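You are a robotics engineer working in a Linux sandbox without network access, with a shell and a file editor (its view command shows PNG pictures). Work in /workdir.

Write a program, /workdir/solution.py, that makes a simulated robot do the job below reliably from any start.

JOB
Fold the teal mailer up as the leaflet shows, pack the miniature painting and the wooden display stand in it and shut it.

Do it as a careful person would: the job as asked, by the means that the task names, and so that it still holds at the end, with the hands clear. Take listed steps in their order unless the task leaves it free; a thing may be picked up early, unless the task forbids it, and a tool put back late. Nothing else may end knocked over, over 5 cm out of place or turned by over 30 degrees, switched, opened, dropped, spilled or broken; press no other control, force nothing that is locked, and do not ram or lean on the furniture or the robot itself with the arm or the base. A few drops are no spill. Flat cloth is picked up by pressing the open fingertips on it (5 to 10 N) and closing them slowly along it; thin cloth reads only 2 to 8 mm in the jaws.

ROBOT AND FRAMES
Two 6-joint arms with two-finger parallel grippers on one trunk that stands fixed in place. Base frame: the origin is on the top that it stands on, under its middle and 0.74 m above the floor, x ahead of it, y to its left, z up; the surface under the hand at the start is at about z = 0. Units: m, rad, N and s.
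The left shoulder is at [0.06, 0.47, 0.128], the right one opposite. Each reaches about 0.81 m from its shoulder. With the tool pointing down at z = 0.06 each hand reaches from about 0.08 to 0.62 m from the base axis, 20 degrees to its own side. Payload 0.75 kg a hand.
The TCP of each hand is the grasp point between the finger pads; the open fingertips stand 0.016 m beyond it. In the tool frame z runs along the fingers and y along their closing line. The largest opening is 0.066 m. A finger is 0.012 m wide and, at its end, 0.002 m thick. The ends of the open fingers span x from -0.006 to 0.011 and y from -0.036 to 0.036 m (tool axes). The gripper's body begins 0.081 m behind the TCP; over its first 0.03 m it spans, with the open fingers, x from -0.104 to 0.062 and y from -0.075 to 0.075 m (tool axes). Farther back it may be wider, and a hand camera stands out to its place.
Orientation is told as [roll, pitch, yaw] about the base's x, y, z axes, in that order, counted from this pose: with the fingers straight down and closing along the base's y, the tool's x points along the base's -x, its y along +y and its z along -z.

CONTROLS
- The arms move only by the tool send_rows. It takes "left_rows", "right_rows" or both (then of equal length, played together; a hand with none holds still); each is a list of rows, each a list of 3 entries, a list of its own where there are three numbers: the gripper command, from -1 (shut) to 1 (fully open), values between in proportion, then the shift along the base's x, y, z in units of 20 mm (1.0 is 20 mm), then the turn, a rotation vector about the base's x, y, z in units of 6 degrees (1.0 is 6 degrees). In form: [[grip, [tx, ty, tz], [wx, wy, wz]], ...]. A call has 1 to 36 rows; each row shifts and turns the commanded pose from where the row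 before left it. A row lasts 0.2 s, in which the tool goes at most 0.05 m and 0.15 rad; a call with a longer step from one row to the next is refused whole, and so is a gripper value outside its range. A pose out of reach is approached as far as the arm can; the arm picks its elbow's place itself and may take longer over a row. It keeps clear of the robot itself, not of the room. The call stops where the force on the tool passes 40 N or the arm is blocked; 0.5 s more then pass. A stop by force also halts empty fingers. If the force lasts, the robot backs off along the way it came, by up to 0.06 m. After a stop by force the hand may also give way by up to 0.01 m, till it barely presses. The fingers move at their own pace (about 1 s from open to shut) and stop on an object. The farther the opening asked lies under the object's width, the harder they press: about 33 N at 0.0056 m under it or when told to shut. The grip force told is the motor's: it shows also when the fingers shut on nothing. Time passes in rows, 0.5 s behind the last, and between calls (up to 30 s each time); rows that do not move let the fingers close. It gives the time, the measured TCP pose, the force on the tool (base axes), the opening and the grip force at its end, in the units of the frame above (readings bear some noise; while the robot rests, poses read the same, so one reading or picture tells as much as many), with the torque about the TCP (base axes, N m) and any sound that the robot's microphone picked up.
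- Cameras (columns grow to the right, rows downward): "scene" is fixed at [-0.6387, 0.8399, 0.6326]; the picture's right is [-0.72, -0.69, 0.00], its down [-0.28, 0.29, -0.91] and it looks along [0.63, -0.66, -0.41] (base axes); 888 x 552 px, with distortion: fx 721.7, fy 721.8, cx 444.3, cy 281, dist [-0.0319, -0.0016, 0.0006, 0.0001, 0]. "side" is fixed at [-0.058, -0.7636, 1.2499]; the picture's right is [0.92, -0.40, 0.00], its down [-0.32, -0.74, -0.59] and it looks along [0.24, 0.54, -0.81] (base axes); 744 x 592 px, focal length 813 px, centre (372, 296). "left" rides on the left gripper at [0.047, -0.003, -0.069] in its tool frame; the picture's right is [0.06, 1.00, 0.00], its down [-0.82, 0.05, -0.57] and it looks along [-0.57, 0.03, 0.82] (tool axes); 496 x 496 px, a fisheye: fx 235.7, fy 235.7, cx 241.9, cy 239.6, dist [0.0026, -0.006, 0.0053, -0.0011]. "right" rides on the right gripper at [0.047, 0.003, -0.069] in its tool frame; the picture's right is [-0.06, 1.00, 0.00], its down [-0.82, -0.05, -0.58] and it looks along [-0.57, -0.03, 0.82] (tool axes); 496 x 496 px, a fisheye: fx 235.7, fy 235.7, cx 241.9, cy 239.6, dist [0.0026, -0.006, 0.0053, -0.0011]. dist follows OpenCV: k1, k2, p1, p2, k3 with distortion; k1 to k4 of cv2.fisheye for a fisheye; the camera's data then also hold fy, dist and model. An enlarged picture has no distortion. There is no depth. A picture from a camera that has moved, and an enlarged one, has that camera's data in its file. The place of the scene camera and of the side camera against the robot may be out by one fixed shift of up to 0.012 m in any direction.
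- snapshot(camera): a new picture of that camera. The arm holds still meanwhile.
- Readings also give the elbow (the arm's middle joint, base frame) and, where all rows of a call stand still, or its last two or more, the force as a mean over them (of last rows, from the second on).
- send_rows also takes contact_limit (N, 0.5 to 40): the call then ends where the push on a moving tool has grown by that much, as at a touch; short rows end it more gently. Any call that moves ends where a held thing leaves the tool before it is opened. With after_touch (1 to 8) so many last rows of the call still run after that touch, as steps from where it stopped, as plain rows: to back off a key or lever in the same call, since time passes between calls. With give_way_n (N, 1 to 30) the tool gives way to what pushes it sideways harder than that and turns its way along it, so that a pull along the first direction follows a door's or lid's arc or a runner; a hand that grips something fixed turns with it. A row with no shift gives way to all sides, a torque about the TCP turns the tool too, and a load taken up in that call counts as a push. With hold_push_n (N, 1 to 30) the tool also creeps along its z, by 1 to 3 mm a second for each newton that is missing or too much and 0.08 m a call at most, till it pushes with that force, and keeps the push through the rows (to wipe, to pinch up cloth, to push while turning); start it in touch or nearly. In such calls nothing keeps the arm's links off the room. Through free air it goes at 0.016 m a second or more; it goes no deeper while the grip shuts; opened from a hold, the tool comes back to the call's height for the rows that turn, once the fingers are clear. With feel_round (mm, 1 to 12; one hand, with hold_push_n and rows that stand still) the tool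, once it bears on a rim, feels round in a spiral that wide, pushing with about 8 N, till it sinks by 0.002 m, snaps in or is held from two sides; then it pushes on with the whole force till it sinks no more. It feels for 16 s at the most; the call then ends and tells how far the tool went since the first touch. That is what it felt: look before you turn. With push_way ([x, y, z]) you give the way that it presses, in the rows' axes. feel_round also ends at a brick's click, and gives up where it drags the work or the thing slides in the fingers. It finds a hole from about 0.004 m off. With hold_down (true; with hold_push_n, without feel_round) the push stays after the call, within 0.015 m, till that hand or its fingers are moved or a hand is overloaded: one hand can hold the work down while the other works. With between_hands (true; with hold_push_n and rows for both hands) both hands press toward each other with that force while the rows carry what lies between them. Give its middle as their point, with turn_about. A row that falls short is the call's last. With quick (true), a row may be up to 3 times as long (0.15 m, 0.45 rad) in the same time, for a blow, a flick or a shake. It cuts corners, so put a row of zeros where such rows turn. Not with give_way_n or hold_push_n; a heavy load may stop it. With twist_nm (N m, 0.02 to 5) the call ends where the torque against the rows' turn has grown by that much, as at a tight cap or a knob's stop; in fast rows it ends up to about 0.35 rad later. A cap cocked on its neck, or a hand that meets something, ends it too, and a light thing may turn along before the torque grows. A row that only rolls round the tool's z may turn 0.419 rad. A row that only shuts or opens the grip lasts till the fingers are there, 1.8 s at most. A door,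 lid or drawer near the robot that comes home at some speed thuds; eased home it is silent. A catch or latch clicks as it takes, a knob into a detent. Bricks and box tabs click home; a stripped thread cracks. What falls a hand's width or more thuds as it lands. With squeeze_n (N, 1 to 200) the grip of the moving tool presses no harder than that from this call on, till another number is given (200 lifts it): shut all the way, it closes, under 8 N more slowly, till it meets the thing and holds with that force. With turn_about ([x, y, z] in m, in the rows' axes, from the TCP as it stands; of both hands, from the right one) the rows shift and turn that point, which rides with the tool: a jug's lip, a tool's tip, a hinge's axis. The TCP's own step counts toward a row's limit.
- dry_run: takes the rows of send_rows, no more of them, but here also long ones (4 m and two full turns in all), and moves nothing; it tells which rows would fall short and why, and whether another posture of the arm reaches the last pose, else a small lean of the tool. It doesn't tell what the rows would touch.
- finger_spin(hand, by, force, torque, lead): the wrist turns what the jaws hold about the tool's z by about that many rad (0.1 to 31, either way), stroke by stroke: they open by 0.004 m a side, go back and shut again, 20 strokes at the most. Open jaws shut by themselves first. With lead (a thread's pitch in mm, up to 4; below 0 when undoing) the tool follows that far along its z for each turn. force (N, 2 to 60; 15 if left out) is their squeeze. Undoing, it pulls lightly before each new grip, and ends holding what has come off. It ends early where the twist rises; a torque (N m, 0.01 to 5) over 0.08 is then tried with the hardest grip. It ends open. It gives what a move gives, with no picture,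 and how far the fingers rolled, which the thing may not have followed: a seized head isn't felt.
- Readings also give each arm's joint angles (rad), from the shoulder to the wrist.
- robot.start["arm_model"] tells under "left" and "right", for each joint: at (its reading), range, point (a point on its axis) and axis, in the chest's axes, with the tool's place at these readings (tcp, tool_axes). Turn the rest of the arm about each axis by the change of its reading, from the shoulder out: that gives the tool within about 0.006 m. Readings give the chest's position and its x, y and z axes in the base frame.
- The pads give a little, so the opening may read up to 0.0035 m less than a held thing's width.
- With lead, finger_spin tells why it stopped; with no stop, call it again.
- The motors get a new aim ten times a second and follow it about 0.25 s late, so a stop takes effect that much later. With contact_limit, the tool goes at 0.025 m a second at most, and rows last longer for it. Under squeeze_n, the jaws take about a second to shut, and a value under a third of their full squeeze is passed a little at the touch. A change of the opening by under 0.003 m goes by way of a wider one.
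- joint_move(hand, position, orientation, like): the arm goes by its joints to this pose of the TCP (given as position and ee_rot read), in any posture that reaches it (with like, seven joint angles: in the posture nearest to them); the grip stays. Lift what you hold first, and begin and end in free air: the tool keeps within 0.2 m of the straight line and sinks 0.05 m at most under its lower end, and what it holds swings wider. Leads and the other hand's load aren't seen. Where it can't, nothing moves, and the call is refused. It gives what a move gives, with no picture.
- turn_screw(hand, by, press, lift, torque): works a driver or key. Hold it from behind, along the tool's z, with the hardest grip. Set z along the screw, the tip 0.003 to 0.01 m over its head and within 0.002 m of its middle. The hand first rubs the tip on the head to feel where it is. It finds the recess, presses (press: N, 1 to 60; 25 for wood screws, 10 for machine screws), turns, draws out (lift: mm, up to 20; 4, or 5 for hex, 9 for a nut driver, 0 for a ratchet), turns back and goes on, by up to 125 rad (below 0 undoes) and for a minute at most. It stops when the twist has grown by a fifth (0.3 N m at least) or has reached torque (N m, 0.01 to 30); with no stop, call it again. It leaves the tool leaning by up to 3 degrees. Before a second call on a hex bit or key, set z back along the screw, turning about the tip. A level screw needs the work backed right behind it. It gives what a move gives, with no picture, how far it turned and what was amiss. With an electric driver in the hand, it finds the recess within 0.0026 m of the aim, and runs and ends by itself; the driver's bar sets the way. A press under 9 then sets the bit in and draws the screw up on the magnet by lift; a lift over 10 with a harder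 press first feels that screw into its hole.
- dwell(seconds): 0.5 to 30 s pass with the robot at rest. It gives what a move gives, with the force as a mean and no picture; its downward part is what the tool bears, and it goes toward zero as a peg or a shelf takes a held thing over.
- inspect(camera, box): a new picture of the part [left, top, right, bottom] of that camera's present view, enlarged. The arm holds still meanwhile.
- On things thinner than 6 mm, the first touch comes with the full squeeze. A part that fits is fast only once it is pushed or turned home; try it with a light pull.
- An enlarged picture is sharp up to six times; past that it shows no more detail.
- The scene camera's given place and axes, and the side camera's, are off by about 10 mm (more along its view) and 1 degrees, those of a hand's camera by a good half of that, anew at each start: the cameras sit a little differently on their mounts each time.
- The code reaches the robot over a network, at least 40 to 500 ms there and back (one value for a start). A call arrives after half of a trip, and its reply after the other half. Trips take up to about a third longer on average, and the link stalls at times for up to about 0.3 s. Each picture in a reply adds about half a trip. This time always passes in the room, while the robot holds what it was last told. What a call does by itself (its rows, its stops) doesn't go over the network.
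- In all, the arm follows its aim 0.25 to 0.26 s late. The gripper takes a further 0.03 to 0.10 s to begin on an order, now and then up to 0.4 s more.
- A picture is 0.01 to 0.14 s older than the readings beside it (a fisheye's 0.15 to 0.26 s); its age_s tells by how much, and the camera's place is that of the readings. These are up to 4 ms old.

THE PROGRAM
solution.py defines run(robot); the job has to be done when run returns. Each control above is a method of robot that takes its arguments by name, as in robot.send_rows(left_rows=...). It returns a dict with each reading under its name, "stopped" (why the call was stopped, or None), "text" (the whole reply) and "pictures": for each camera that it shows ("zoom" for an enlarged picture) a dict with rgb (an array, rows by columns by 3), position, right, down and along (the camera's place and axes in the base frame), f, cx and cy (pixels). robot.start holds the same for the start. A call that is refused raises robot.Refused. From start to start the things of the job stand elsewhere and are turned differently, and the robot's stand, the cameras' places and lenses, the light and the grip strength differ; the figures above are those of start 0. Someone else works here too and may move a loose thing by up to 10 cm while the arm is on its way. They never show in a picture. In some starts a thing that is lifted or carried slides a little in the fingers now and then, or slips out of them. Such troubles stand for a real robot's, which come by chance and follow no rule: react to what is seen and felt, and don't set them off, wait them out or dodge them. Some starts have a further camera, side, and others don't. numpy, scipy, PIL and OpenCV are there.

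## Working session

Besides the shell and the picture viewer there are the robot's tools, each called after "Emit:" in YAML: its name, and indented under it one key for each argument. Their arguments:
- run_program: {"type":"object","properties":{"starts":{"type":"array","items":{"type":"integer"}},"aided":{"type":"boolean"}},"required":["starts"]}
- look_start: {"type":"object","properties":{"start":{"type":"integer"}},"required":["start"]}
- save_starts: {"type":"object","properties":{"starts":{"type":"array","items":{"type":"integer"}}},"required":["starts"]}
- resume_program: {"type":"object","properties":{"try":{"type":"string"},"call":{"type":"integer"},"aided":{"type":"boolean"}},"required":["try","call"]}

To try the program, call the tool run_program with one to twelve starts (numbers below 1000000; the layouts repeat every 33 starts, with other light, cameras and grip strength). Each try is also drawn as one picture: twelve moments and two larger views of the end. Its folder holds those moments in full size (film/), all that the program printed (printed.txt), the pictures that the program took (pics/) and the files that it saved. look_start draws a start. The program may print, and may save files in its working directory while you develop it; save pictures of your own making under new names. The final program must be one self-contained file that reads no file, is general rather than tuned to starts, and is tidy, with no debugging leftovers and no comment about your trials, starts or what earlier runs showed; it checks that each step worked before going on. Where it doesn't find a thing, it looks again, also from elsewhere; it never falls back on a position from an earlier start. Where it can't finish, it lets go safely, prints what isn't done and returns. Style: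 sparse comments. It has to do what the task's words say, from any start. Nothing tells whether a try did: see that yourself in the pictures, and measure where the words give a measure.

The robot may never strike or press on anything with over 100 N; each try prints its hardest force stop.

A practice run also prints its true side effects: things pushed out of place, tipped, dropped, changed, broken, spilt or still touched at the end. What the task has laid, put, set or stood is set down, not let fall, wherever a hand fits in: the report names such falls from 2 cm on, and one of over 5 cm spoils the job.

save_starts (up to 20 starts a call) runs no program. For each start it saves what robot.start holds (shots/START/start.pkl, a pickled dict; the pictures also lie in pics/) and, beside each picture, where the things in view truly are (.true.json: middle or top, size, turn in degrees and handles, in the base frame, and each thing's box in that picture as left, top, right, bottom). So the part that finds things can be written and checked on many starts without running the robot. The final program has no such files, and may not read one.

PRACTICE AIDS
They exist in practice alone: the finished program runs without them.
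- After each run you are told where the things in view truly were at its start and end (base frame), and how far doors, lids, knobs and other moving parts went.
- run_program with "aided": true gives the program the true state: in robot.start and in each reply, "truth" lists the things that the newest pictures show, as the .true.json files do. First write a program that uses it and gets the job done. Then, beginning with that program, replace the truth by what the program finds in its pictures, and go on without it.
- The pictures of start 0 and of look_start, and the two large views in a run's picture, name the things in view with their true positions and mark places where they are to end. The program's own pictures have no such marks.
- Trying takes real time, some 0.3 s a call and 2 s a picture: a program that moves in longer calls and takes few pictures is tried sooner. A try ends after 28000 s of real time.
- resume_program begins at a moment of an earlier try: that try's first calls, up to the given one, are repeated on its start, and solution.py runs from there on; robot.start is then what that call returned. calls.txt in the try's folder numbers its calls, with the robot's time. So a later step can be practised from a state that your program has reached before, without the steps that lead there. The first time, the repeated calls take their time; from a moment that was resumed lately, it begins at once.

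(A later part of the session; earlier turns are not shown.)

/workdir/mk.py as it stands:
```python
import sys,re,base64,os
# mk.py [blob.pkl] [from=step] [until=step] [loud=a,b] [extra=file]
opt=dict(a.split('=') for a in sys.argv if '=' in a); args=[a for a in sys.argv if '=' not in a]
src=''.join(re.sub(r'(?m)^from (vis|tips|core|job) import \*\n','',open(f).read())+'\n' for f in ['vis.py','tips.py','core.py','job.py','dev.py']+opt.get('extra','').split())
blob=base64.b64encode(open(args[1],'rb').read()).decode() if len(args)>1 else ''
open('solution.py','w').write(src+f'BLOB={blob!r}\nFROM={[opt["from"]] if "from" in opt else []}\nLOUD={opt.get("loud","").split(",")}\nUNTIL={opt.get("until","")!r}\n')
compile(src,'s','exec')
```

Emit:
run_program:
  starts: [1015,1019,1024,1026,1028,1032]

```text
start 1015: the program ran to its end; ended at 959 s after 456 calls; force stops 0; side effects: none; picture: runs/085_start1015/film.png
truly, at the start (base frame, m): teal mailer middle [0.205, -0.034, 0.002], turned -92.0 degrees; miniature painting middle [0.392, 0.305, 0.008], turned 82.0 degrees; teal mailer inside top [0.209, -0.034, 0.003], turned -92.0 degrees; wooden display stand middle [0.037, -0.244, 0.008], turned -3.0 degrees; teal mailer left lid wing middle [0.404, 0.081, 0.002], turned to 0.0 degrees (shut 90.0, open 0.0); teal mailer left back ear middle [0.305, 0.098, 0.002], turned to 0.0 degrees (shut 90.0, open 0.0); teal mailer left inner wall middle [0.211, 0.175, 0.002], turned to 0.0 degrees (shut 90.0, open 0.0); teal mailer left wall top middle [0.21, 0.141, 0.002], turned to 0.0 degrees (shut 90.0, open 0.0); blue colour block middle [0.538, 0.12, 0.008], turned -177.0 degrees; teal mailer right back ear middle [0.298, -0.172, 0.002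], turned to 0.0 degrees (shut 90.0, open 0.0); teal mailer left outer wall middle [0.209, 0.106, 0.002], turned to 0.0 degrees (shut 90.0, open 0.0); teal mailer right lid wing middle [0.398, -0.16, 0.002], turned to 0.0 degrees (shut 90.0, open 0.0); teal mailer right outer wall middle [0.201, -0.174, 0.002], turned to 0.0 degrees (shut 90.0, open 0.0); teal mailer right wall top middle [0.2, -0.209, 0.002], turned to 0.0 degrees (shut 90.0, open 0.0); teal mailer back wall middle [0.303, -0.037, 0.002], turned to -0.0 degrees (shut 90.0, open 0.0); teal mailer right inner wall middle [0.199, -0.243, 0.002], turned to 0.0 degrees (shut 90.0, open 0.0)
truly, at the end (base frame, m): teal mailer middle [0.243, 0.008, 0.002], turned -95.0 degrees; miniature painting middle [0.244, 0.041, 0.011], turned 176.0 degrees; teal mailer inside top [0.247, 0.007, 0.003], turned -95.0 degrees; wooden display stand middle [0.24, -0.026, 0.011], turned -6.0 degrees; teal mailer left wall top middle [0.252, 0.112, 0.064], turned to 94.0 degrees (shut 90.0, open 0.0); teal mailer right wall top middle [0.233, -0.097, 0.064], turned to 92.9 degrees (shut 90.0, open 0.0); teal mailer left front ear middle [0.215, 0.116, 0.033], turned to 89.6 degrees (shut 90.0, open 0.0); teal mailer left outer wall middle [0.253, 0.116, 0.033], turned to 89.6 degrees (shut 90.0, open 0.0); teal mailer right front ear middle [0.195, -0.093, 0.033], turned to 89.6 degrees (shut 90.0, open 0.0); teal mailer left lid wing middle [0.251, 0.105, 0.039], turned to 89.1 degrees (shut 90.0, open 0.0); teal mailer right outer wall middle [0.233, -0.1, 0.033], turned to 89.6 degrees (shut 90.0, open 0.0); teal mailer left inner wall middle [0.252, 0.109, 0.033], turned to 85.3 degrees (shut 90.0, open 0.0); teal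 mailer right lid wing middle [0.233, -0.089, 0.039], turned to 89.4 degrees (shut 90.0, open 0.0); teal mailer right inner wall middle [0.233, -0.093, 0.033], turned to 86.4 degrees (shut 90.0, open 0.0); teal mailer right back ear middle [0.269, -0.1, 0.031], turned to 89.6 degrees (shut 90.0, open 0.0); teal mailer left back ear middle [0.288, 0.109, 0.031], turned to 89.6 degrees (shut 90.0, open 0.0)
truly, parts that move: teal mailer left lid wing turns from 90 (shut) to 0 (open) degrees: 0 at the start, 0 to 156.1 on the way, 89.1 at the end; teal mailer left back ear turns from 90 (shut) to 0 (open) degrees: 0 at the start, 0 to 142 on the way, 89.6 at the end; teal mailer left inner wall turns from 90 (shut) to 0 (open) degrees: 0 at the start, 0 to 108.9 on the way, 85.3 at the end; teal mailer left wall top turns from 90 (shut) to 0 (open) degrees: 0 at the start, 0 to 99.5 on the way, 94 at the end; teal mailer right back ear turns from 90 (shut) to 0 (open) degrees: 0 at the start, 0 to 142.6 on the way, 89.6 at the end; teal mailer left outer wall turns from 90 (shut) to 0 (open) degrees: 0 at the start, 0 to 90.4 on the way, 89.6 at the end; teal mailer right lid wing turns from 90 (shut) to 0 (open) degrees: 0 at the start, 0 to 155.4 on the way, 89.4 at the end; teal mailer right outer wall turns from 90 (shut) to 0 (open) degrees: 0 at the start, 0 to 90.4 on the way, 89.6 at the end
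The mailer is folded up, packed and shut.

start 1019: the program ran to its end; ended at 1084 s after 478 calls; force stops 0; side effects: none; picture: runs/085_start1019/film.png
truly, at the start (base frame, m): teal mailer middle [0.205, -0.072, 0.002], turned -80.0 degrees; miniature painting middle [0.282, 0.329, 0.008], turned -61.0 degrees; teal mailer inside top [0.209, -0.071, 0.003], turned -80.0 degrees; wooden display stand middle [0.242, -0.379, 0.008], turned 79.0 degrees; orange colour block middle [0.338, -0.34, 0.008], turned -7.0 degrees; leaflet middle [0.511, -0.42, 0.133], turned -88.0 degrees; teal mailer right back ear middle [0.324, -0.188, 0.002], turned to 0.0 degrees (shut 90.0, open 0.0); teal mailer left lid wing middle [0.377, 0.081, 0.002], turned to 0.0 degrees (shut 90.0, open 0.0); teal mailer right lid wing middle [0.419, -0.156, 0.002], turned to 0.0 degrees (shut 90.0, open 0.0); teal mailer left back ear middle [0.277, 0.078, 0.002], turned to 0.0 degrees (shut 90.0, open 0.0); teal mailer right inner wall middle [0.242, -0.278, 0.002], turned to 0.0 degrees (shut 90.0, open 0.0); teal mailer right wall top middle [0.236, -0.244, 0.002], turned to 0.0 degrees (shut 90.0, open 0.0); teal mailer lid middle [0.397, -0.038, 0.002], turned to -0.0 degrees (shut 90.0, open 0.0); teal mailer right outer wall middle [0.23, -0.21, 0.002], turned to 0.0 degrees (shut 90.0, open 0.0); teal mailer back wall middle [0.302, -0.055, 0.002], turned to -0.0 degrees (shut 90.0, open 0.0); teal mailer left outer wall middle [0.181, 0.066, 0.002], turned to 0.0 degrees (shut 90.0, open 0.0)
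truly, at the end (base frame, m): teal mailer middle [0.247, 0.022, 0.002], turned -89.0 degrees; miniature painting middle [0.248, 0.059, 0.011], turned 1.0 degrees; teal mailer inside top [0.251, 0.022, 0.003], turned -89.0 degrees; wooden display stand middle [0.247, -0.016, 0.011], turned 1.0 degrees; teal mailer left wall top middle [0.246, 0.127, 0.064], turned to 94.1 degrees (shut 90.0, open 0.0); teal mailer left front ear middle [0.208, 0.127, 0.033], turned to 89.6 degrees (shut 90.0, open 0.0); teal mailer right wall top middle [0.249, -0.083, 0.064], turned to 91.4 degrees (shut 90.0, open 0.0); teal mailer left outer wall middle [0.246, 0.131, 0.033], turned to 89.6 degrees (shut 90.0, open 0.0); teal mailer left lid wing middle [0.248, 0.12, 0.039], turned to 89.0 degrees (shut 90.0, open 0.0); teal mailer left inner wall middle [0.246, 0.124, 0.033], turned to 85.3 degrees (shut 90.0, open 0.0); teal mailer right front ear middle [0.21, -0.083, 0.033], turned to 89.6 degrees (shut 90.0, open 0.0); teal mailer left back ear middle [0.283, 0.128, 0.032], turned to 89.6 degrees (shut 90.0, open 0.0); teal mailer right outer wall middle [0.249, -0.086, 0.033], turned to 89.6 degrees (shut 90.0, open 0.0); teal mailer right lid wing middle [0.25, -0.075, 0.039], turned to 89.0 degrees (shut 90.0, open 0.0); teal mailer right inner wall middle [0.248, -0.079, 0.033], turned to 88.0 degrees (shut 90.0, open 0.0); teal mailer right back ear middle [0.286, -0.082, 0.032], turned to 89.6 degrees (shut 90.0, open 0.0)
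truly, parts that move: teal mailer right back ear turns from 90 (shut) to 0 (open) degrees: 0 at the start, 0 to 137.1 on the way, 89.6 at the end; teal mailer left lid wing turns from 90 (shut) to 0 (open) degrees: 0 at the start, 0 to 158.6 on the way, 89 at the end; teal mailer right lid wing turns from 90 (shut) to 0 (open) degrees: 0 at the start, 0 to 152.6 on the way, 89 at the end; teal mailer left back ear turns from 90 (shut) to 0 (open) degrees: 0 at the start, 0 to 140.7 on the way, 89.6 at the end; teal mailer right inner wall turns from 90 (shut) to 0 (open) degrees: 0 at the start, -0.1 to 110.3 on the way, 88 at the end; teal mailer right wall top turns from 90 (shut) to 0 (open) degrees: 0 at the start, -0.1 to 98.7 on the way, 91.4 at the end; teal mailer lid turns from 90 (shut) to 0 (open) degrees: -0 at the start, -3 to 93.1 on the way, 93 at the end; teal mailer right outer wall turns from 90 (shut) to 0 (open) degrees: 0 at the start, -1.4 to 90.4 on the way, 89.6 at the end
The mailer is folded up, packed and shut.

start 1024: the program ran to its end; ended at 1076 s after 485 calls; force stops 0; side effects: none; picture: runs/085_start1024/film.png
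truly, at the start (base frame, m): teal mailer middle [0.196, 0.064, 0.002], turned -57.0 degrees; miniature painting middle [0.272, 0.398, 0.008], turned 22.0 degrees; teal mailer inside top [0.2, 0.067, 0.003], turned -57.0 degrees; wooden display stand middle [0.106, -0.195, 0.008], turned 46.0 degrees; leaflet middle [0.543, -0.283, 0.133], turned -91.0 degrees; orange colour block middle [0.338, -0.24, 0.008], turned -7.0 degrees; teal mailer left lid wing middle [0.294, 0.273, 0.002], turned to 0.0 degrees (shut 90.0, open 0.0); teal mailer left back ear middle [0.204, 0.23, 0.002], turned to 0.0 degrees (shut 90.0, open 0.0); teal mailer lid middle [0.359, 0.171, 0.002], turned to -0.0 degrees (shut 90.0, open 0.0); teal mailer tuck flap middle [0.437, 0.222, 0.002], turned to -0.0 degrees (shut 90.0, open 0.0); teal mailer back wall middle [0.279, 0.118, 0.002], turned to -0.0 degrees (shut 90.0, open 0.0); teal mailer left outer wall middle [0.12, 0.182, 0.002], turned to 0.0 degrees (shut 90.0, open 0.0); teal mailer left wall top middle [0.101, 0.211, 0.002], turned to 0.0 degrees (shut 90.0, open 0.0); teal mailer left inner wall middle [0.082, 0.239, 0.002], turned to 0.0 degrees (shut 90.0, open 0.0); teal mailer right inner wall middle [0.311, -0.111, 0.002], turned to 0.0 degrees (shut 90.0, open 0.0); blue colour block middle [0.538, 0.22, 0.008], turned -177.0 degrees
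truly, at the end (base frame, m): teal mailer middle [0.237, 0.046, 0.002], turned -93.0 degrees; miniature painting middle [0.241, 0.081, 0.011], turned 178.0 degrees; teal mailer inside top [0.241, 0.046, 0.003], turned -93.0 degrees; wooden display stand middle [0.235, 0.01, 0.011], turned -2.0 degrees; teal mailer left wall top middle [0.242, 0.152, 0.064], turned to 94.9 degrees (shut 90.0, open 0.0); teal mailer left front ear middle [0.204, 0.153, 0.033], turned to 89.6 degrees (shut 90.0, open 0.0); teal mailer left lid wing middle [0.241, 0.144, 0.039], turned to 88.5 degrees (shut 90.0, open 0.0); teal mailer left outer wall middle [0.242, 0.155, 0.033], turned to 89.6 degrees (shut 90.0, open 0.0); teal mailer left inner wall middle [0.242, 0.148, 0.033], turned to 85.4 degrees (shut 90.0, open 0.0); teal mailer left back ear middle [0.278, 0.15, 0.031], turned to 89.6 degrees (shut 90.0, open 0.0); teal mailer right wall top middle [0.232, -0.059, 0.064], turned to 92.4 degrees (shut 90.0, open 0.0); teal mailer lid middle [0.237, 0.046, 0.062], turned to 90.8 degrees (shut 90.0, open 0.0); teal mailer right front ear middle [0.194, -0.057, 0.033], turned to 89.6 degrees (shut 90.0, open 0.0); teal mailer right outer wall middle [0.232, -0.062, 0.033], turned to 89.6 degrees (shut 90.0, open 0.0); teal mailer front wall middle [0.169, 0.05, 0.033], turned to 87.6 degrees (shut 90.0, open 0.0); teal mailer tuck flap middle [0.173, 0.05, 0.032], turned to 88.8 degrees (shut 90.0, open 0.0)
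truly, parts that move: teal mailer left lid wing turns from 90 (shut) to 0 (open) degrees: 0 at the start, 0 to 154.2 on the way, 88.5 at the end; teal mailer left back ear turns from 90 (shut) to 0 (open) degrees: 0 at the start, 0 to 137.6 on the way, 89.6 at the end; teal mailer lid turns from 90 (shut) to 0 (open) degrees: -0 at the start, -2.5 to 90.8 on the way, 90.8 at the end; teal mailer tuck flap turns from 90 (shut) to 0 (open) degrees: -0 at the start, -0 to 124.3 on the way, 88.8 at the end; teal mailer back wall turns from 90 (shut) to 0 (open) degrees: -0 at the start, -0.1 to 91.2 on the way, 91.2 at the end; teal mailer left outer wall turns from 90 (shut) to 0 (open) degrees: 0 at the start, 0 to 90.4 on the way, 89.6 at the end; teal mailer left wall top turns from 90 (shut) to 0 (open) degrees: 0 at the start, 0 to 98.3 on the way, 94.9 at the end; teal mailer left inner wall turns from 90 (shut) to 0 (open) degrees: 0 at the start, 0 to 110 on the way, 85.4 at the end
The mailer is folded up, packed and shut.

start 1026: the program ran to its end; ended at 1004 s after 477 calls; force stops 0; side effects: none; picture: runs/085_start1026/film.png
truly, at the start (base frame, m): teal mailer middle [0.172, 0.101, 0.002], turned -78.0 degrees; miniature painting middle [0.294, 0.36, 0.008], turned -11.0 degrees; teal mailer inside top [0.176, 0.101, 0.003], turned -78.0 degrees; wooden display stand middle [0.028, -0.261, 0.008], turned 49.0 degrees; leaflet middle [0.543, -0.284, 0.133], turned -88.0 degrees; orange colour block middle [0.338, -0.24, 0.008], turned -7.0 degrees; teal mailer left lid wing middle [0.339, 0.259, 0.002], turned to 0.0 degrees (shut 90.0, open 0.0); teal mailer left back ear middle [0.239, 0.253, 0.002], turned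 to 0.0 degrees (shut 90.0, open 0.0); teal mailer lid middle [0.362, 0.141, 0.002], turned to -0.0 degrees (shut 90.0, open 0.0); teal mailer left outer wall middle [0.143, 0.237, 0.002], turned to 0.0 degrees (shut 90.0, open 0.0); teal mailer left wall top middle [0.136, 0.272, 0.002], turned to 0.0 degrees (shut 90.0, open 0.0); teal mailer back wall middle [0.268, 0.121, 0.002], turned to -0.0 degrees (shut 90.0, open 0.0); teal mailer left inner wall middle [0.129, 0.305, 0.002], turned to 0.0 degrees (shut 90.0, open 0.0); teal mailer tuck flap middle [0.453, 0.16, 0.002], turned to -0.0 degrees (shut 90.0, open 0.0); blue colour block middle [0.538, 0.22, 0.008], turned -177.0 degrees; teal mailer left front ear middle [0.05, 0.212, 0.002], turned to -0.0 degrees (shut 90.0, open 0.0)
truly, at the end (base frame, m): teal mailer middle [0.244, 0.05, 0.002], turned -88.0 degrees; miniature painting middle [0.243, 0.085, 0.011], turned 3.0 degrees; teal mailer inside top [0.248, 0.05, 0.003], turned -88.0 degrees; wooden display stand middle [0.244, 0.014, 0.011], turned 3.0 degrees; teal mailer left wall top middle [0.24, 0.155, 0.064], turned to 94.9 degrees (shut 90.0, open 0.0); teal mailer left front ear middle [0.202, 0.154, 0.033], turned to 89.6 degrees (shut 90.0, open 0.0); teal mailer left lid wing middle [0.24, 0.148, 0.039], turned to 88.2 degrees (shut 90.0, open 0.0); teal mailer left outer wall middle [0.24, 0.159, 0.033], turned to 89.6 degrees (shut 90.0, open 0.0); teal mailer left inner wall middle [0.24, 0.152, 0.033], turned to 85.3 degrees (shut 90.0, open 0.0); teal mailer left back ear middle [0.276, 0.157, 0.031], turned to 89.6 degrees (shut 90.0, open 0.0); teal mailer right wall top middle [0.248, -0.055, 0.065], turned to 90.9 degrees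 (shut 90.0, open 0.0); teal mailer lid middle [0.244, 0.05, 0.062], turned to 90.8 degrees (shut 90.0, open 0.0); teal mailer right front ear middle [0.21, -0.056, 0.033], turned to 89.6 degrees (shut 90.0, open 0.0); orange colour block middle [0.338, -0.24, 0.008], turned -7.0 degrees; teal mailer front wall middle [0.176, 0.047, 0.033], turned to 87.0 degrees (shut 90.0, open 0.0); teal mailer tuck flap middle [0.18, 0.048, 0.032], turned to 88.7 degrees (shut 90.0, open 0.0)
truly, parts that move: teal mailer left lid wing turns from 90 (shut) to 0 (open) degrees: 0 at the start, 0 to 151.9 on the way, 88.2 at the end; teal mailer left back ear turns from 90 (shut) to 0 (open) degrees: 0 at the start, 0 to 140.3 on the way, 89.6 at the end; teal mailer lid turns from 90 (shut) to 0 (open) degrees: -0 at the start, -1.3 to 90.8 on the way, 90.8 at the end; teal mailer left outer wall turns from 90 (shut) to 0 (open) degrees: 0 at the start, 0 to 90.4 on the way, 89.6 at the end; teal mailer left wall top turns from 90 (shut) to 0 (open) degrees: 0 at the start, 0 to 98.2 on the way, 94.9 at the end; teal mailer back wall turns from 90 (shut) to 0 (open) degrees: -0 at the start, -0.1 to 91.1 on the way, 91.1 at the end; teal mailer left inner wall turns from 90 (shut) to 0 (open) degrees: 0 at the start, 0 to 110.5 on the way, 85.3 at the end; teal mailer tuck flap turns from 90 (shut) to 0 (open) degrees: -0 at the start, -0 to 120.5 on the way, 88.7 at the end
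The mailer is folded up, packed and shut.

start 1028: the program ran to its end; ended at 1049 s after 452 calls; force stops 0; side effects: none; picture: runs/085_start1028/film.png
truly, at the start (base frame, m): teal mailer middle [0.163, 0.096, 0.002], turned -82.0 degrees; miniature painting middle [0.271, 0.33, 0.008], turned 15.0 degrees; teal mailer inside top [0.167, 0.097, 0.003], turned -82.0 degrees; wooden display stand middle [0.188, -0.34, 0.008], turned 68.0 degrees; teal mailer right lid wing middle [0.373, 0.003, 0.002], turned to 0.0 degrees (shut 90.0, open 0.0); teal mailer right back ear middle [0.276, -0.025, 0.002], turned to 0.0 degrees (shut 90.0, open 0.0); teal mailer lid middle [0.355, 0.122, 0.002], turned to -0.0 degrees (shut 90.0, open 0.0); teal mailer back wall middle [0.26, 0.109, 0.002], turned to -0.0 degrees (shut 90.0, open 0.0); teal mailer right outer wall middle [0.181, -0.043, 0.002], turned to 0.0 degrees (shut 90.0, open 0.0); teal mailer right wall top middle [0.186, -0.077, 0.002], turned to 0.0 degrees (shut 90.0, open 0.0); teal mailer right inner wall middle [0.191, -0.111, 0.002], turned to 0.0 degrees (shut 90.0, open 0.0); teal mailer tuck flap middle [0.447, 0.135, 0.002], turned to -0.0 degrees (shut 90.0, open 0.0); orange colour block middle [0.338, -0.24, 0.008], turned -7.0 degrees; teal mailer left back ear middle [0.24, 0.243, 0.002], turned to 0.0 degrees (shut 90.0, open 0.0); teal mailer left lid wing middle [0.341, 0.242, 0.002], turned to 0.0 degrees (shut 90.0, open 0.0); teal mailer left outer wall middle [0.144, 0.235, 0.002], turned to 0.0 degrees (shut 90.0, open 0.0)
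truly, at the end (base frame, m): teal mailer middle [0.238, 0.062, 0.002], turned -89.0 degrees; miniature painting middle [0.236, 0.097, 0.011], turned 3.0 degrees; teal mailer inside top [0.242, 0.062, 0.003], turned -89.0 degrees; wooden display stand middle [0.239, 0.025, 0.011], turned -179.0 degrees; teal mailer left wall top middle [0.235, 0.167, 0.064], turned to 95.0 degrees (shut 90.0, open 0.0); teal mailer left front ear middle [0.197, 0.166, 0.033], turned to 89.6 degrees (shut 90.0, open 0.0); teal mailer left lid wing middle [0.235, 0.16, 0.039], turned to 88.2 degrees (shut 90.0, open 0.0); teal mailer left outer wall middle [0.235, 0.17, 0.033], turned to 89.6 degrees (shut 90.0, open 0.0); teal mailer left inner wall middle [0.235, 0.164, 0.033], turned to 85.4 degrees (shut 90.0, open 0.0); teal mailer left back ear middle [0.271, 0.168, 0.031], turned to 89.6 degrees (shut 90.0, open 0.0); teal mailer lid middle [0.238, 0.062, 0.062], turned to 90.8 degrees (shut 90.0, open 0.0); teal mailer right wall top middle [0.241, -0.043, 0.064], turned to 93.3 degrees (shut 90.0, open 0.0); teal mailer front wall middle [0.17, 0.06, 0.033], turned to 86.7 degrees (shut 90.0, open 0.0); teal mailer tuck flap middle [0.174, 0.06, 0.032], turned to 88.7 degrees (shut 90.0, open 0.0); orange colour block middle [0.338, -0.24, 0.008], turned -7.0 degrees; teal mailer right front ear middle [0.202, -0.044, 0.033], turned to 89.6 degrees (shut 90.0, open 0.0)
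truly, parts that move: teal mailer right lid wing turns from 90 (shut) to 0 (open) degrees: 0 at the start, 0 to 153.9 on the way, 89 at the end; teal mailer right back ear turns from 90 (shut) to 0 (open) degrees: 0 at the start, 0 to 140.1 on the way, 89.6 at the end; teal mailer lid turns from 90 (shut) to 0 (open) degrees: -0 at the start, -1.2 to 90.8 on the way, 90.8 at the end; teal mailer back wall turns from 90 (shut) to 0 (open) degrees: -0 at the start, -0.1 to 91.2 on the way, 91.2 at the end; teal mailer right outer wall turns from 90 (shut) to 0 (open) degrees: 0 at the start, 0 to 90.4 on the way, 89.6 at the end; teal mailer right wall top turns from 90 (shut) to 0 (open) degrees: 0 at the start, 0 to 98.5 on the way, 93.3 at the end; teal mailer right inner wall turns from 90 (shut) to 0 (open) degrees: 0 at the start, 0 to 109 on the way, 85.7 at the end; teal mailer tuck flap turns from 90 (shut) to 0 (open) degrees: -0 at the start, -0 to 122.9 on the way, 88.7 at the end
The mailer is folded up, packed and shut.

start 1032: the program ran to its end; ended at 1363 s after 537 calls; force stops 1, the hardest at 49 N; side effects: none; picture: runs/085_start1032/film.png
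truly, at the start (base frame, m): teal mailer middle [0.181, 0.0, 0.002], turned -73.0 degrees; miniature painting middle [0.366, 0.282, 0.008], turned -175.0 degrees; teal mailer inside top [0.184, 0.002, 0.003], turned -73.0 degrees; wooden display stand middle [0.023, -0.207, 0.008], turned 160.0 degrees; teal mailer right back ear middle [0.313, -0.099, 0.002], turned to 0.0 degrees (shut 90.0, open 0.0); teal mailer right lid wing middle [0.404, -0.056, 0.002], turned to 0.0 degrees (shut 90.0, open 0.0); teal mailer left lid wing middle [0.332, 0.174, 0.002], turned to 0.0 degrees (shut 90.0, open 0.0); teal mailer right outer wall middle [0.222, -0.133, 0.002], turned to 0.0 degrees (shut 90.0, open 0.0); teal mailer right wall top middle [0.233, -0.166, 0.002], turned to 0.0 degrees (shut 90.0, open 0.0); teal mailer back wall middle [0.274, 0.03, 0.002], turned to -0.0 degrees (shut 90.0, open 0.0); teal mailer right inner wall middle [0.243, -0.199, 0.002], turned to 0.0 degrees (shut 90.0, open 0.0); teal mailer lid middle [0.366, 0.058, 0.002], turned to -0.0 degrees (shut 90.0, open 0.0); teal mailer left back ear middle [0.233, 0.158, 0.002], turned to 0.0 degrees (shut 90.0, open 0.0); teal mailer tuck flap middle [0.455, 0.086, 0.002], turned to -0.0 degrees (shut 90.0, open 0.0); teal mailer right front ear middle [0.128, -0.157, 0.002], turned to -0.0 degrees (shut 90.0, open 0.0); blue colour block middle [0.538, 0.12, 0.008], turned -177.0 degrees
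truly, at the end (base frame, m): teal mailer middle [0.235, 0.013, 0.002], turned -94.0 degrees; miniature painting middle [0.233, 0.047, 0.011], turned -3.0 degrees; teal mailer inside top [0.239, 0.013, 0.003], turned -94.0 degrees; wooden display stand middle [0.231, -0.023, 0.011], turned -4.0 degrees; teal mailer left wall top middle [0.242, 0.118, 0.064], turned to 94.2 degrees (shut 90.0, open 0.0); teal mailer right wall top middle [0.227, -0.092, 0.065], turned to 89.0 degrees (shut 90.0, open 0.0); teal mailer left front ear middle [0.204, 0.121, 0.033], turned to 89.6 degrees (shut 90.0, open 0.0); teal mailer left outer wall middle [0.243, 0.121, 0.033], turned to 89.6 degrees (shut 90.0, open 0.0); teal mailer left lid wing middle [0.241, 0.11, 0.039], turned to 89.0 degrees (shut 90.0, open 0.0); teal mailer right front ear middle [0.189, -0.089, 0.033], turned to 89.6 degrees (shut 90.0, open 0.0); teal mailer left inner wall middle [0.242, 0.114, 0.033], turned to 85.1 degrees (shut 90.0, open 0.0); teal mailer right outer wall middle [0.227, -0.095, 0.033], turned to 89.6 degrees (shut 90.0, open 0.0); teal mailer right lid wing middle [0.227, -0.084, 0.039], turned to 89.1 degrees (shut 90.0, open 0.0); teal mailer right inner wall middle [0.228, -0.088, 0.034], turned to 90.4 degrees (shut 90.0, open 0.0); teal mailer left back ear middle [0.278, 0.115, 0.031], turned to 89.6 degrees (shut 90.0, open 0.0); teal mailer right back ear middle [0.263, -0.094, 0.031], turned to 89.6 degrees (shut 90.0, open 0.0)
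truly, parts that move: teal mailer right back ear turns from 90 (shut) to 0 (open) degrees: 0 at the start, 0 to 141.3 on the way, 89.6 at the end; teal mailer right lid wing turns from 90 (shut) to 0 (open) degrees: 0 at the start, 0 to 153.6 on the way, 89.1 at the end; teal mailer left lid wing turns from 90 (shut) to 0 (open) degrees: 0 at the start, 0 to 157.5 on the way, 89 at the end; teal mailer right outer wall turns from 90 (shut) to 0 (open) degrees: 0 at the start, -3.3 to 90.4 on the way, 89.6 at the end; teal mailer right wall top turns from 90 (shut) to 0 (open) degrees: 0 at the start, 0 to 99.6 on the way, 89 at the end; teal mailer back wall turns from 90 (shut) to 0 (open) degrees: -0 at the start, -0.1 to 131.5 on the way, 91.2 at the end; teal mailer right inner wall turns from 90 (shut) to 0 (open) degrees: 0 at the start, -2 to 110.3 on the way, 90.4 at the end; teal mailer lid turns from 90 (shut) to 0 (open) degrees: -0 at the start, -1.6 to 90.8 on the way, 90.8 at the end
Backing off: a hand was stopped on its way.
The mailer is folded up, packed and shut.
```

View /workdir/runs/085_start1032/film.png

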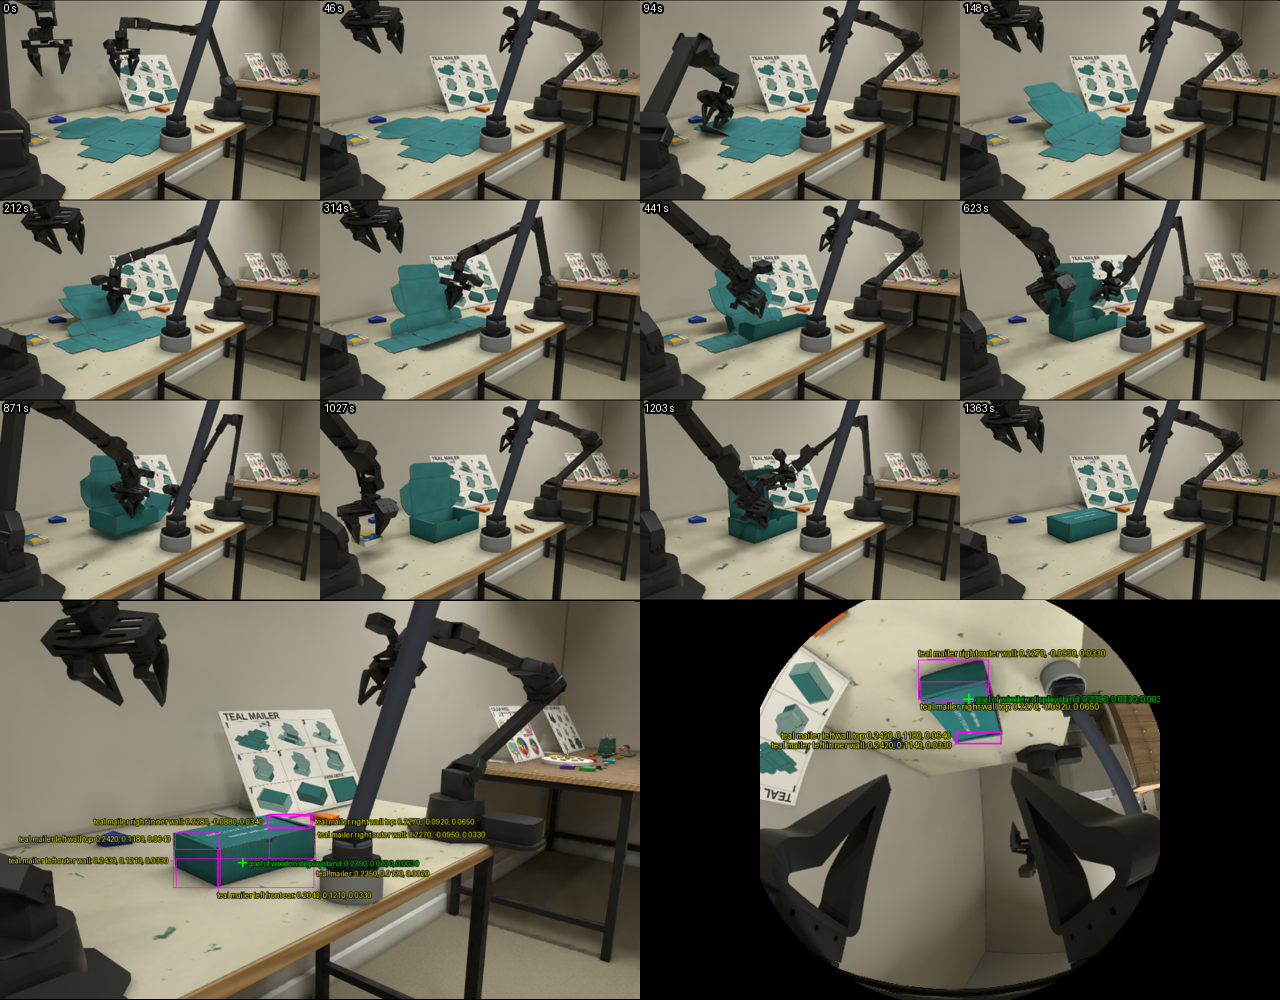

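```bash
cd /workdir; cp solution.py clean_085.py; ls runs/085_start1032; head -c 600 runs/085_start1032/calls.txt; grep -n -i -B6 -A6 'stop' runs/085_start1032/calls.txt | cut -c1-220 | head -60
```

```text
calls.txt
film
film.png
pics
printed.txt
solution.py
1 2.7 s send_rows
2 4.1 s dwell
3 4.5 s snapshot
4 5.2 s snapshot
5 9.2 s send_rows
6 10.6 s dwell
7 11.0 s snapshot
8 11.7 s snapshot
9 17.6 s send_rows
10 19.0 s dwell
11 19.4 s snapshot
12 20.1 s snapshot
13 23.6 s send_rows
14 25.0 s dwell
15 25.4 s snapshot
16 26.0 s snapshot
17 35.7 s send_rows
18 37.1 s dwell
19 37.5 s snapshot
20 38.1 s snapshot
21 45.7 s send_rows
22 47.1 s dwell
23 47.5 s snapshot
24 48.2 s snapshot
25 53.1 s send_rows
26 54.5 s dwell
27 54.9 s snapshot
28 55.6 s snapshot
29 57.4 s dry_run
30 57.9 s dry_run
31 60.4 s send_rows
32 61.8 s dwell
33 62.3 s snapshot
34 62
```

```bash
cd /workdir; python3 mk.py loud=again
```

```text
(no output)
```

Emit:
run_program:
  starts: [232,233,235,237,238,1032,241,242,243,244,245,246]
  aided: true

```text
start 232: the program ran to its end; ended at 1170 s after 548 calls; force stops 0; side effects: none; picture: runs/086_start232/film.png
truly, at the start (base frame, m): teal mailer middle [0.196, 0.064, 0.002], turned -57.0 degrees; miniature painting middle [0.272, 0.398, 0.008], turned 22.0 degrees; teal mailer inside top [0.2, 0.067, 0.003], turned -57.0 degrees; wooden display stand middle [0.106, -0.195, 0.008], turned 46.0 degrees; teal mailer left lid wing middle [0.294, 0.273, 0.002], turned to 0.0 degrees (shut 90.0, open 0.0); leaflet middle [0.543, -0.283, 0.133], turned -91.0 degrees; teal mailer tuck flap middle [0.437, 0.222, 0.002], turned to -0.0 degrees (shut 90.0, open 0.0); teal mailer left back ear middle [0.204, 0.23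, 0.002], turned to 0.0 degrees (shut 90.0, open 0.0); teal mailer lid middle [0.359, 0.171, 0.002], turned to -0.0 degrees (shut 90.0, open 0.0); orange colour block middle [0.338, -0.24, 0.008], turned -7.0 degrees; teal mailer back wall middle [0.279, 0.118, 0.002], turned to -0.0 degrees (shut 90.0, open 0.0); blue colour block middle [0.538, 0.22, 0.008], turned -177.0 degrees; teal mailer left wall top middle [0.101, 0.211, 0.002], turned to 0.0 degrees (shut 90.0, open 0.0); teal mailer left outer wall middle [0.12, 0.182, 0.002], turned to 0.0 degrees (shut 90.0, open 0.0); teal mailer left inner wall middle [0.082, 0.239, 0.002], turned to 0.0 degrees (shut 90.0, open 0.0); teal mailer right lid wing middle [0.427, 0.071, 0.002], turned to 0.0 degrees (shut 90.0, open 0.0)
truly, at the end (base frame, m): teal mailer middle [0.26, 0.056, 0.002], turned -81.0 degrees; miniature painting middle [0.255, 0.089, 0.011], turned -171.0 degrees; teal mailer inside top [0.264, 0.056, 0.003], turned -81.0 degrees; wooden display stand middle [0.264, 0.017, 0.011], turned 9.0 degrees; teal mailer left wall top middle [0.244, 0.16, 0.064], turned to 94.1 degrees (shut 90.0, open 0.0); teal mailer left front ear middle [0.208, 0.154, 0.032], turned to 89.6 degrees (shut 90.0, open 0.0); teal mailer left outer wall middle [0.243, 0.163, 0.033], turned to 89.6 degrees (shut 90.0, open 0.0); teal mailer left lid wing middle [0.251, 0.153, 0.038], turned to 89.1 degrees (shut 90.0, open 0.0); teal mailer left inner wall middle [0.244, 0.156, 0.033], turned to 85.3 degrees (shut 90.0, open 0.0); teal mailer left back ear middle [0.283, 0.166, 0.034], turned to 89.5 degrees (shut 90.0, open 0.0); teal mailer lid middle [0.266, 0.057, 0.062], turned to 96.6 degrees (shut 90.0, open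 0.0); teal mailer right wall top middle [0.276, -0.048, 0.065], turned to 90.6 degrees (shut 90.0, open 0.0); orange colour block middle [0.338, -0.24, 0.008], turned -7.0 degrees; teal mailer front wall middle [0.194, 0.046, 0.033], turned to 89.9 degrees (shut 90.0, open 0.0); teal mailer right front ear middle [0.239, -0.054, 0.032], turned to 89.6 degrees (shut 90.0, open 0.0); teal mailer tuck flap middle [0.2, 0.047, 0.032], turned to 82.4 degrees (shut 90.0, open 0.0)
truly, parts that move: teal mailer left lid wing turns from 90 (shut) to 0 (open) degrees: 0 at the start, 0 to 162.7 on the way, 89.1 at the end; teal mailer tuck flap turns from 90 (shut) to 0 (open) degrees: -0 at the start, -0 to 109.7 on the way, 82.4 at the end; teal mailer left back ear turns from 90 (shut) to 0 (open) degrees: 0 at the start, 0 to 138.5 on the way, 89.5 at the end; teal mailer lid turns from 90 (shut) to 0 (open) degrees: -0 at the start, -0.8 to 96.8 on the way, 96.6 at the end; teal mailer back wall turns from 90 (shut) to 0 (open) degrees: -0 at the start, -0.1 to 89.5 on the way, 85.4 at the end; teal mailer left wall top turns from 90 (shut) to 0 (open) degrees: 0 at the start, 0 to 98.3 on the way, 94.1 at the end; teal mailer left outer wall turns from 90 (shut) to 0 (open) degrees: 0 at the start, 0 to 90.4 on the way, 89.6 at the end; teal mailer left inner wall turns from 90 (shut) to 0 (open) degrees: 0 at the start, 0 to 109.8 on the way, 85.3 at the end

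start 233: the program ran to its end; ended at 1020 s after 450 calls; force stops 0; side effects: none; picture: runs/086_start233/film.png
truly, at the start (base frame, m): teal mailer middle [0.179, 0.086, 0.002], turned -96.0 degrees; miniature painting middle [0.418, 0.399, 0.008], turned -112.0 degrees; teal mailer inside top [0.183, 0.086, 0.003], turned -96.0 degrees; wooden display stand middle [0.162, -0.361, 0.008], turned -157.0 degrees; teal mailer right back ear middle [0.261, -0.058, 0.002], turned to 0.0 degrees (shut 90.0, open 0.0); teal mailer back wall middle [0.277, 0.076, 0.002], turned to -0.0 degrees (shut 90.0, open 0.0); teal mailer right lid wing middle [0.361, -0.055, 0.002], turned to 0.0 degrees (shut 90.0, open 0.0); teal mailer lid middle [0.373, 0.065, 0.002], turned to -0.0 degrees (shut 90.0, open 0.0); teal mailer right outer wall middle [0.164, -0.053, 0.002], turned to 0.0 degrees (shut 90.0, open 0.0); teal mailer right wall top middle [0.16, -0.087, 0.002], turned to 0.0 degrees (shut 90.0, open 0.0); teal mailer right inner wall middle [0.157, -0.121, 0.002], turned to 0.0 degrees (shut 90.0, open 0.0); teal mailer tuck flap middle [0.465, 0.055, 0.002], turned to -0.0 degrees (shut 90.0, open 0.0); teal mailer right front ear middle [0.068, -0.037, 0.002], turned to -0.0 degrees (shut 90.0, open 0.0); teal mailer left back ear middle [0.29, 0.21, 0.002], turned to 0.0 degrees (shut 90.0, open 0.0); blue colour block middle [0.538, 0.22, 0.008], turned -177.0 degrees; teal mailer left lid wing middle [0.387, 0.185, 0.002], turned to 0.0 degrees (shut 90.0, open 0.0)
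truly, at the end (base frame, m): teal mailer middle [0.225, 0.015, 0.002], turned -96.0 degrees; miniature painting middle [0.228, 0.05, 0.011], turned -6.0 degrees; teal mailer inside top [0.229, 0.015, 0.003], turned -96.0 degrees; wooden display stand middle [0.218, -0.018, 0.011], turned -7.0 degrees; teal mailer left wall top middle [0.237, 0.12, 0.064], turned to 92.4 degrees (shut 90.0, open 0.0); teal mailer right wall top middle [0.214, -0.089, 0.064], turned to 91.5 degrees (shut 90.0, open 0.0); teal mailer left front ear middle [0.199, 0.124, 0.033], turned to 89.6 degrees (shut 90.0, open 0.0); teal mailer left lid wing middle [0.235, 0.112, 0.039], turned to 89.0 degrees (shut 90.0, open 0.0); teal mailer left outer wall middle [0.237, 0.123, 0.033], turned to 89.6 degrees (shut 90.0, open 0.0); teal mailer left inner wall middle [0.236, 0.116, 0.033], turned to 86.9 degrees (shut 90.0, open 0.0); teal mailer right front ear middle [0.176, -0.085, 0.033], turned to 89.6 degrees (shut 90.0, open 0.0); teal mailer right outer wall middle [0.214, -0.092, 0.033], turned to 89.6 degrees (shut 90.0, open 0.0); teal mailer right lid wing middle [0.215, -0.081, 0.039], turned to 89.0 degrees (shut 90.0, open 0.0); teal mailer right inner wall middle [0.215, -0.085, 0.033], turned to 87.9 degrees (shut 90.0, open 0.0); teal mailer left back ear middle [0.272, 0.116, 0.031], turned to 89.6 degrees (shut 90.0, open 0.0); teal mailer right back ear middle [0.25, -0.093, 0.031], turned to 89.6 degrees (shut 90.0, open 0.0)
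truly, parts that move: teal mailer right back ear turns from 90 (shut) to 0 (open) degrees: 0 at the start, -0.2 to 141.8 on the way, 89.6 at the end; teal mailer back wall turns from 90 (shut) to 0 (open) degrees: -0 at the start, -0.1 to 132.4 on the way, 91.2 at the end; teal mailer right lid wing turns from 90 (shut) to 0 (open) degrees: 0 at the start, 0 to 156.7 on the way, 89 at the end; teal mailer lid turns from 90 (shut) to 0 (open) degrees: -0 at the start, -1.7 to 90.8 on the way, 90.8 at the end; teal mailer right outer wall turns from 90 (shut) to 0 (open) degrees: 0 at the start, -0.2 to 90.4 on the way, 89.6 at the end; teal mailer right wall top turns from 90 (shut) to 0 (open) degrees: 0 at the start, 0 to 98.5 on the way, 91.5 at the end; teal mailer right inner wall turns from 90 (shut) to 0 (open) degrees: 0 at the start, 0 to 109.4 on the way, 87.9 at the end; teal mailer tuck flap turns from 90 (shut) to 0 (open) degrees: -0 at the start, -0 to 119.5 on the way, 88.7 at the end

start 235: the program ran to its end; ended at 1052 s after 470 calls; force stops 0; side effects: none; picture: runs/086_start235/film.png
truly, at the start (base frame, m): teal mailer middle [0.15, -0.006, 0.002], turned -76.0 degrees; miniature painting middle [0.349, 0.304, 0.008], turned -65.0 degrees; teal mailer inside top [0.154, -0.005, 0.003], turned -76.0 degrees; wooden display stand middle [0.212, -0.468, 0.008], turned -96.0 degrees; teal mailer lid middle [0.339, 0.041, 0.002], turned to -0.0 degrees (shut 90.0, open 0.0); teal mailer tuck flap middle [0.429, 0.064, 0.002], turned to -0.0 degrees (shut 90.0, open 0.0); teal mailer left lid wing middle [0.311, 0.159, 0.002], turned to 0.0 degrees (shut 90.0, open 0.0); teal mailer back wall middle [0.245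, 0.018, 0.002], turned to -0.0 degrees (shut 90.0, open 0.0); orange colour block middle [0.288, -0.34, 0.008], turned -7.0 degrees; teal mailer right back ear middle [0.277, -0.113, 0.002], turned to 0.0 degrees (shut 90.0, open 0.0); teal mailer right lid wing middle [0.37, -0.075, 0.002], turned to 0.0 degrees (shut 90.0, open 0.0); blue colour block middle [0.488, 0.12, 0.008], turned -177.0 degrees; leaflet middle [0.478, -0.409, 0.133], turned -94.0 degrees; teal mailer right inner wall middle [0.201, -0.209, 0.002], turned to 0.0 degrees (shut 90.0, open 0.0); teal mailer left back ear middle [0.211, 0.148, 0.002], turned to 0.0 degrees (shut 90.0, open 0.0); teal mailer right wall top middle [0.193, -0.176, 0.002], turned to 0.0 degrees (shut 90.0, open 0.0)
truly, at the end (base frame, m): teal mailer middle [0.237, 0.008, 0.002], turned -90.0 degrees; miniature painting middle [0.238, 0.043, 0.011], turned 1.0 degrees; teal mailer inside top [0.241, 0.008, 0.003], turned -90.0 degrees; wooden display stand middle [0.235, -0.026, 0.011], turned 180.0 degrees; teal mailer left wall top middle [0.236, 0.114, 0.064], turned to 94.9 degrees (shut 90.0, open 0.0); teal mailer right wall top middle [0.237, -0.097, 0.064], turned to 93.9 degrees (shut 90.0, open 0.0); teal mailer left front ear middle [0.198, 0.113, 0.033], turned to 89.6 degrees (shut 90.0, open 0.0); teal mailer left outer wall middle [0.236, 0.117, 0.033], turned to 89.6 degrees (shut 90.0, open 0.0); teal mailer left lid wing middle [0.236, 0.106, 0.039], turned to 89.0 degrees (shut 90.0, open 0.0); teal mailer left inner wall middle [0.236, 0.11, 0.033], turned to 85.3 degrees (shut 90.0, open 0.0); teal mailer right front ear middle [0.199, -0.097, 0.033], turned to 89.6 degrees (shut 90.0, open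 0.0); teal mailer right outer wall middle [0.237, -0.1, 0.033], turned to 89.6 degrees (shut 90.0, open 0.0); teal mailer right lid wing middle [0.236, -0.089, 0.039], turned to 89.0 degrees (shut 90.0, open 0.0); teal mailer right inner wall middle [0.237, -0.093, 0.033], turned to 85.5 degrees (shut 90.0, open 0.0); teal mailer left back ear middle [0.272, 0.114, 0.031], turned to 89.6 degrees (shut 90.0, open 0.0); orange colour block middle [0.288, -0.34, 0.008], turned -7.0 degrees
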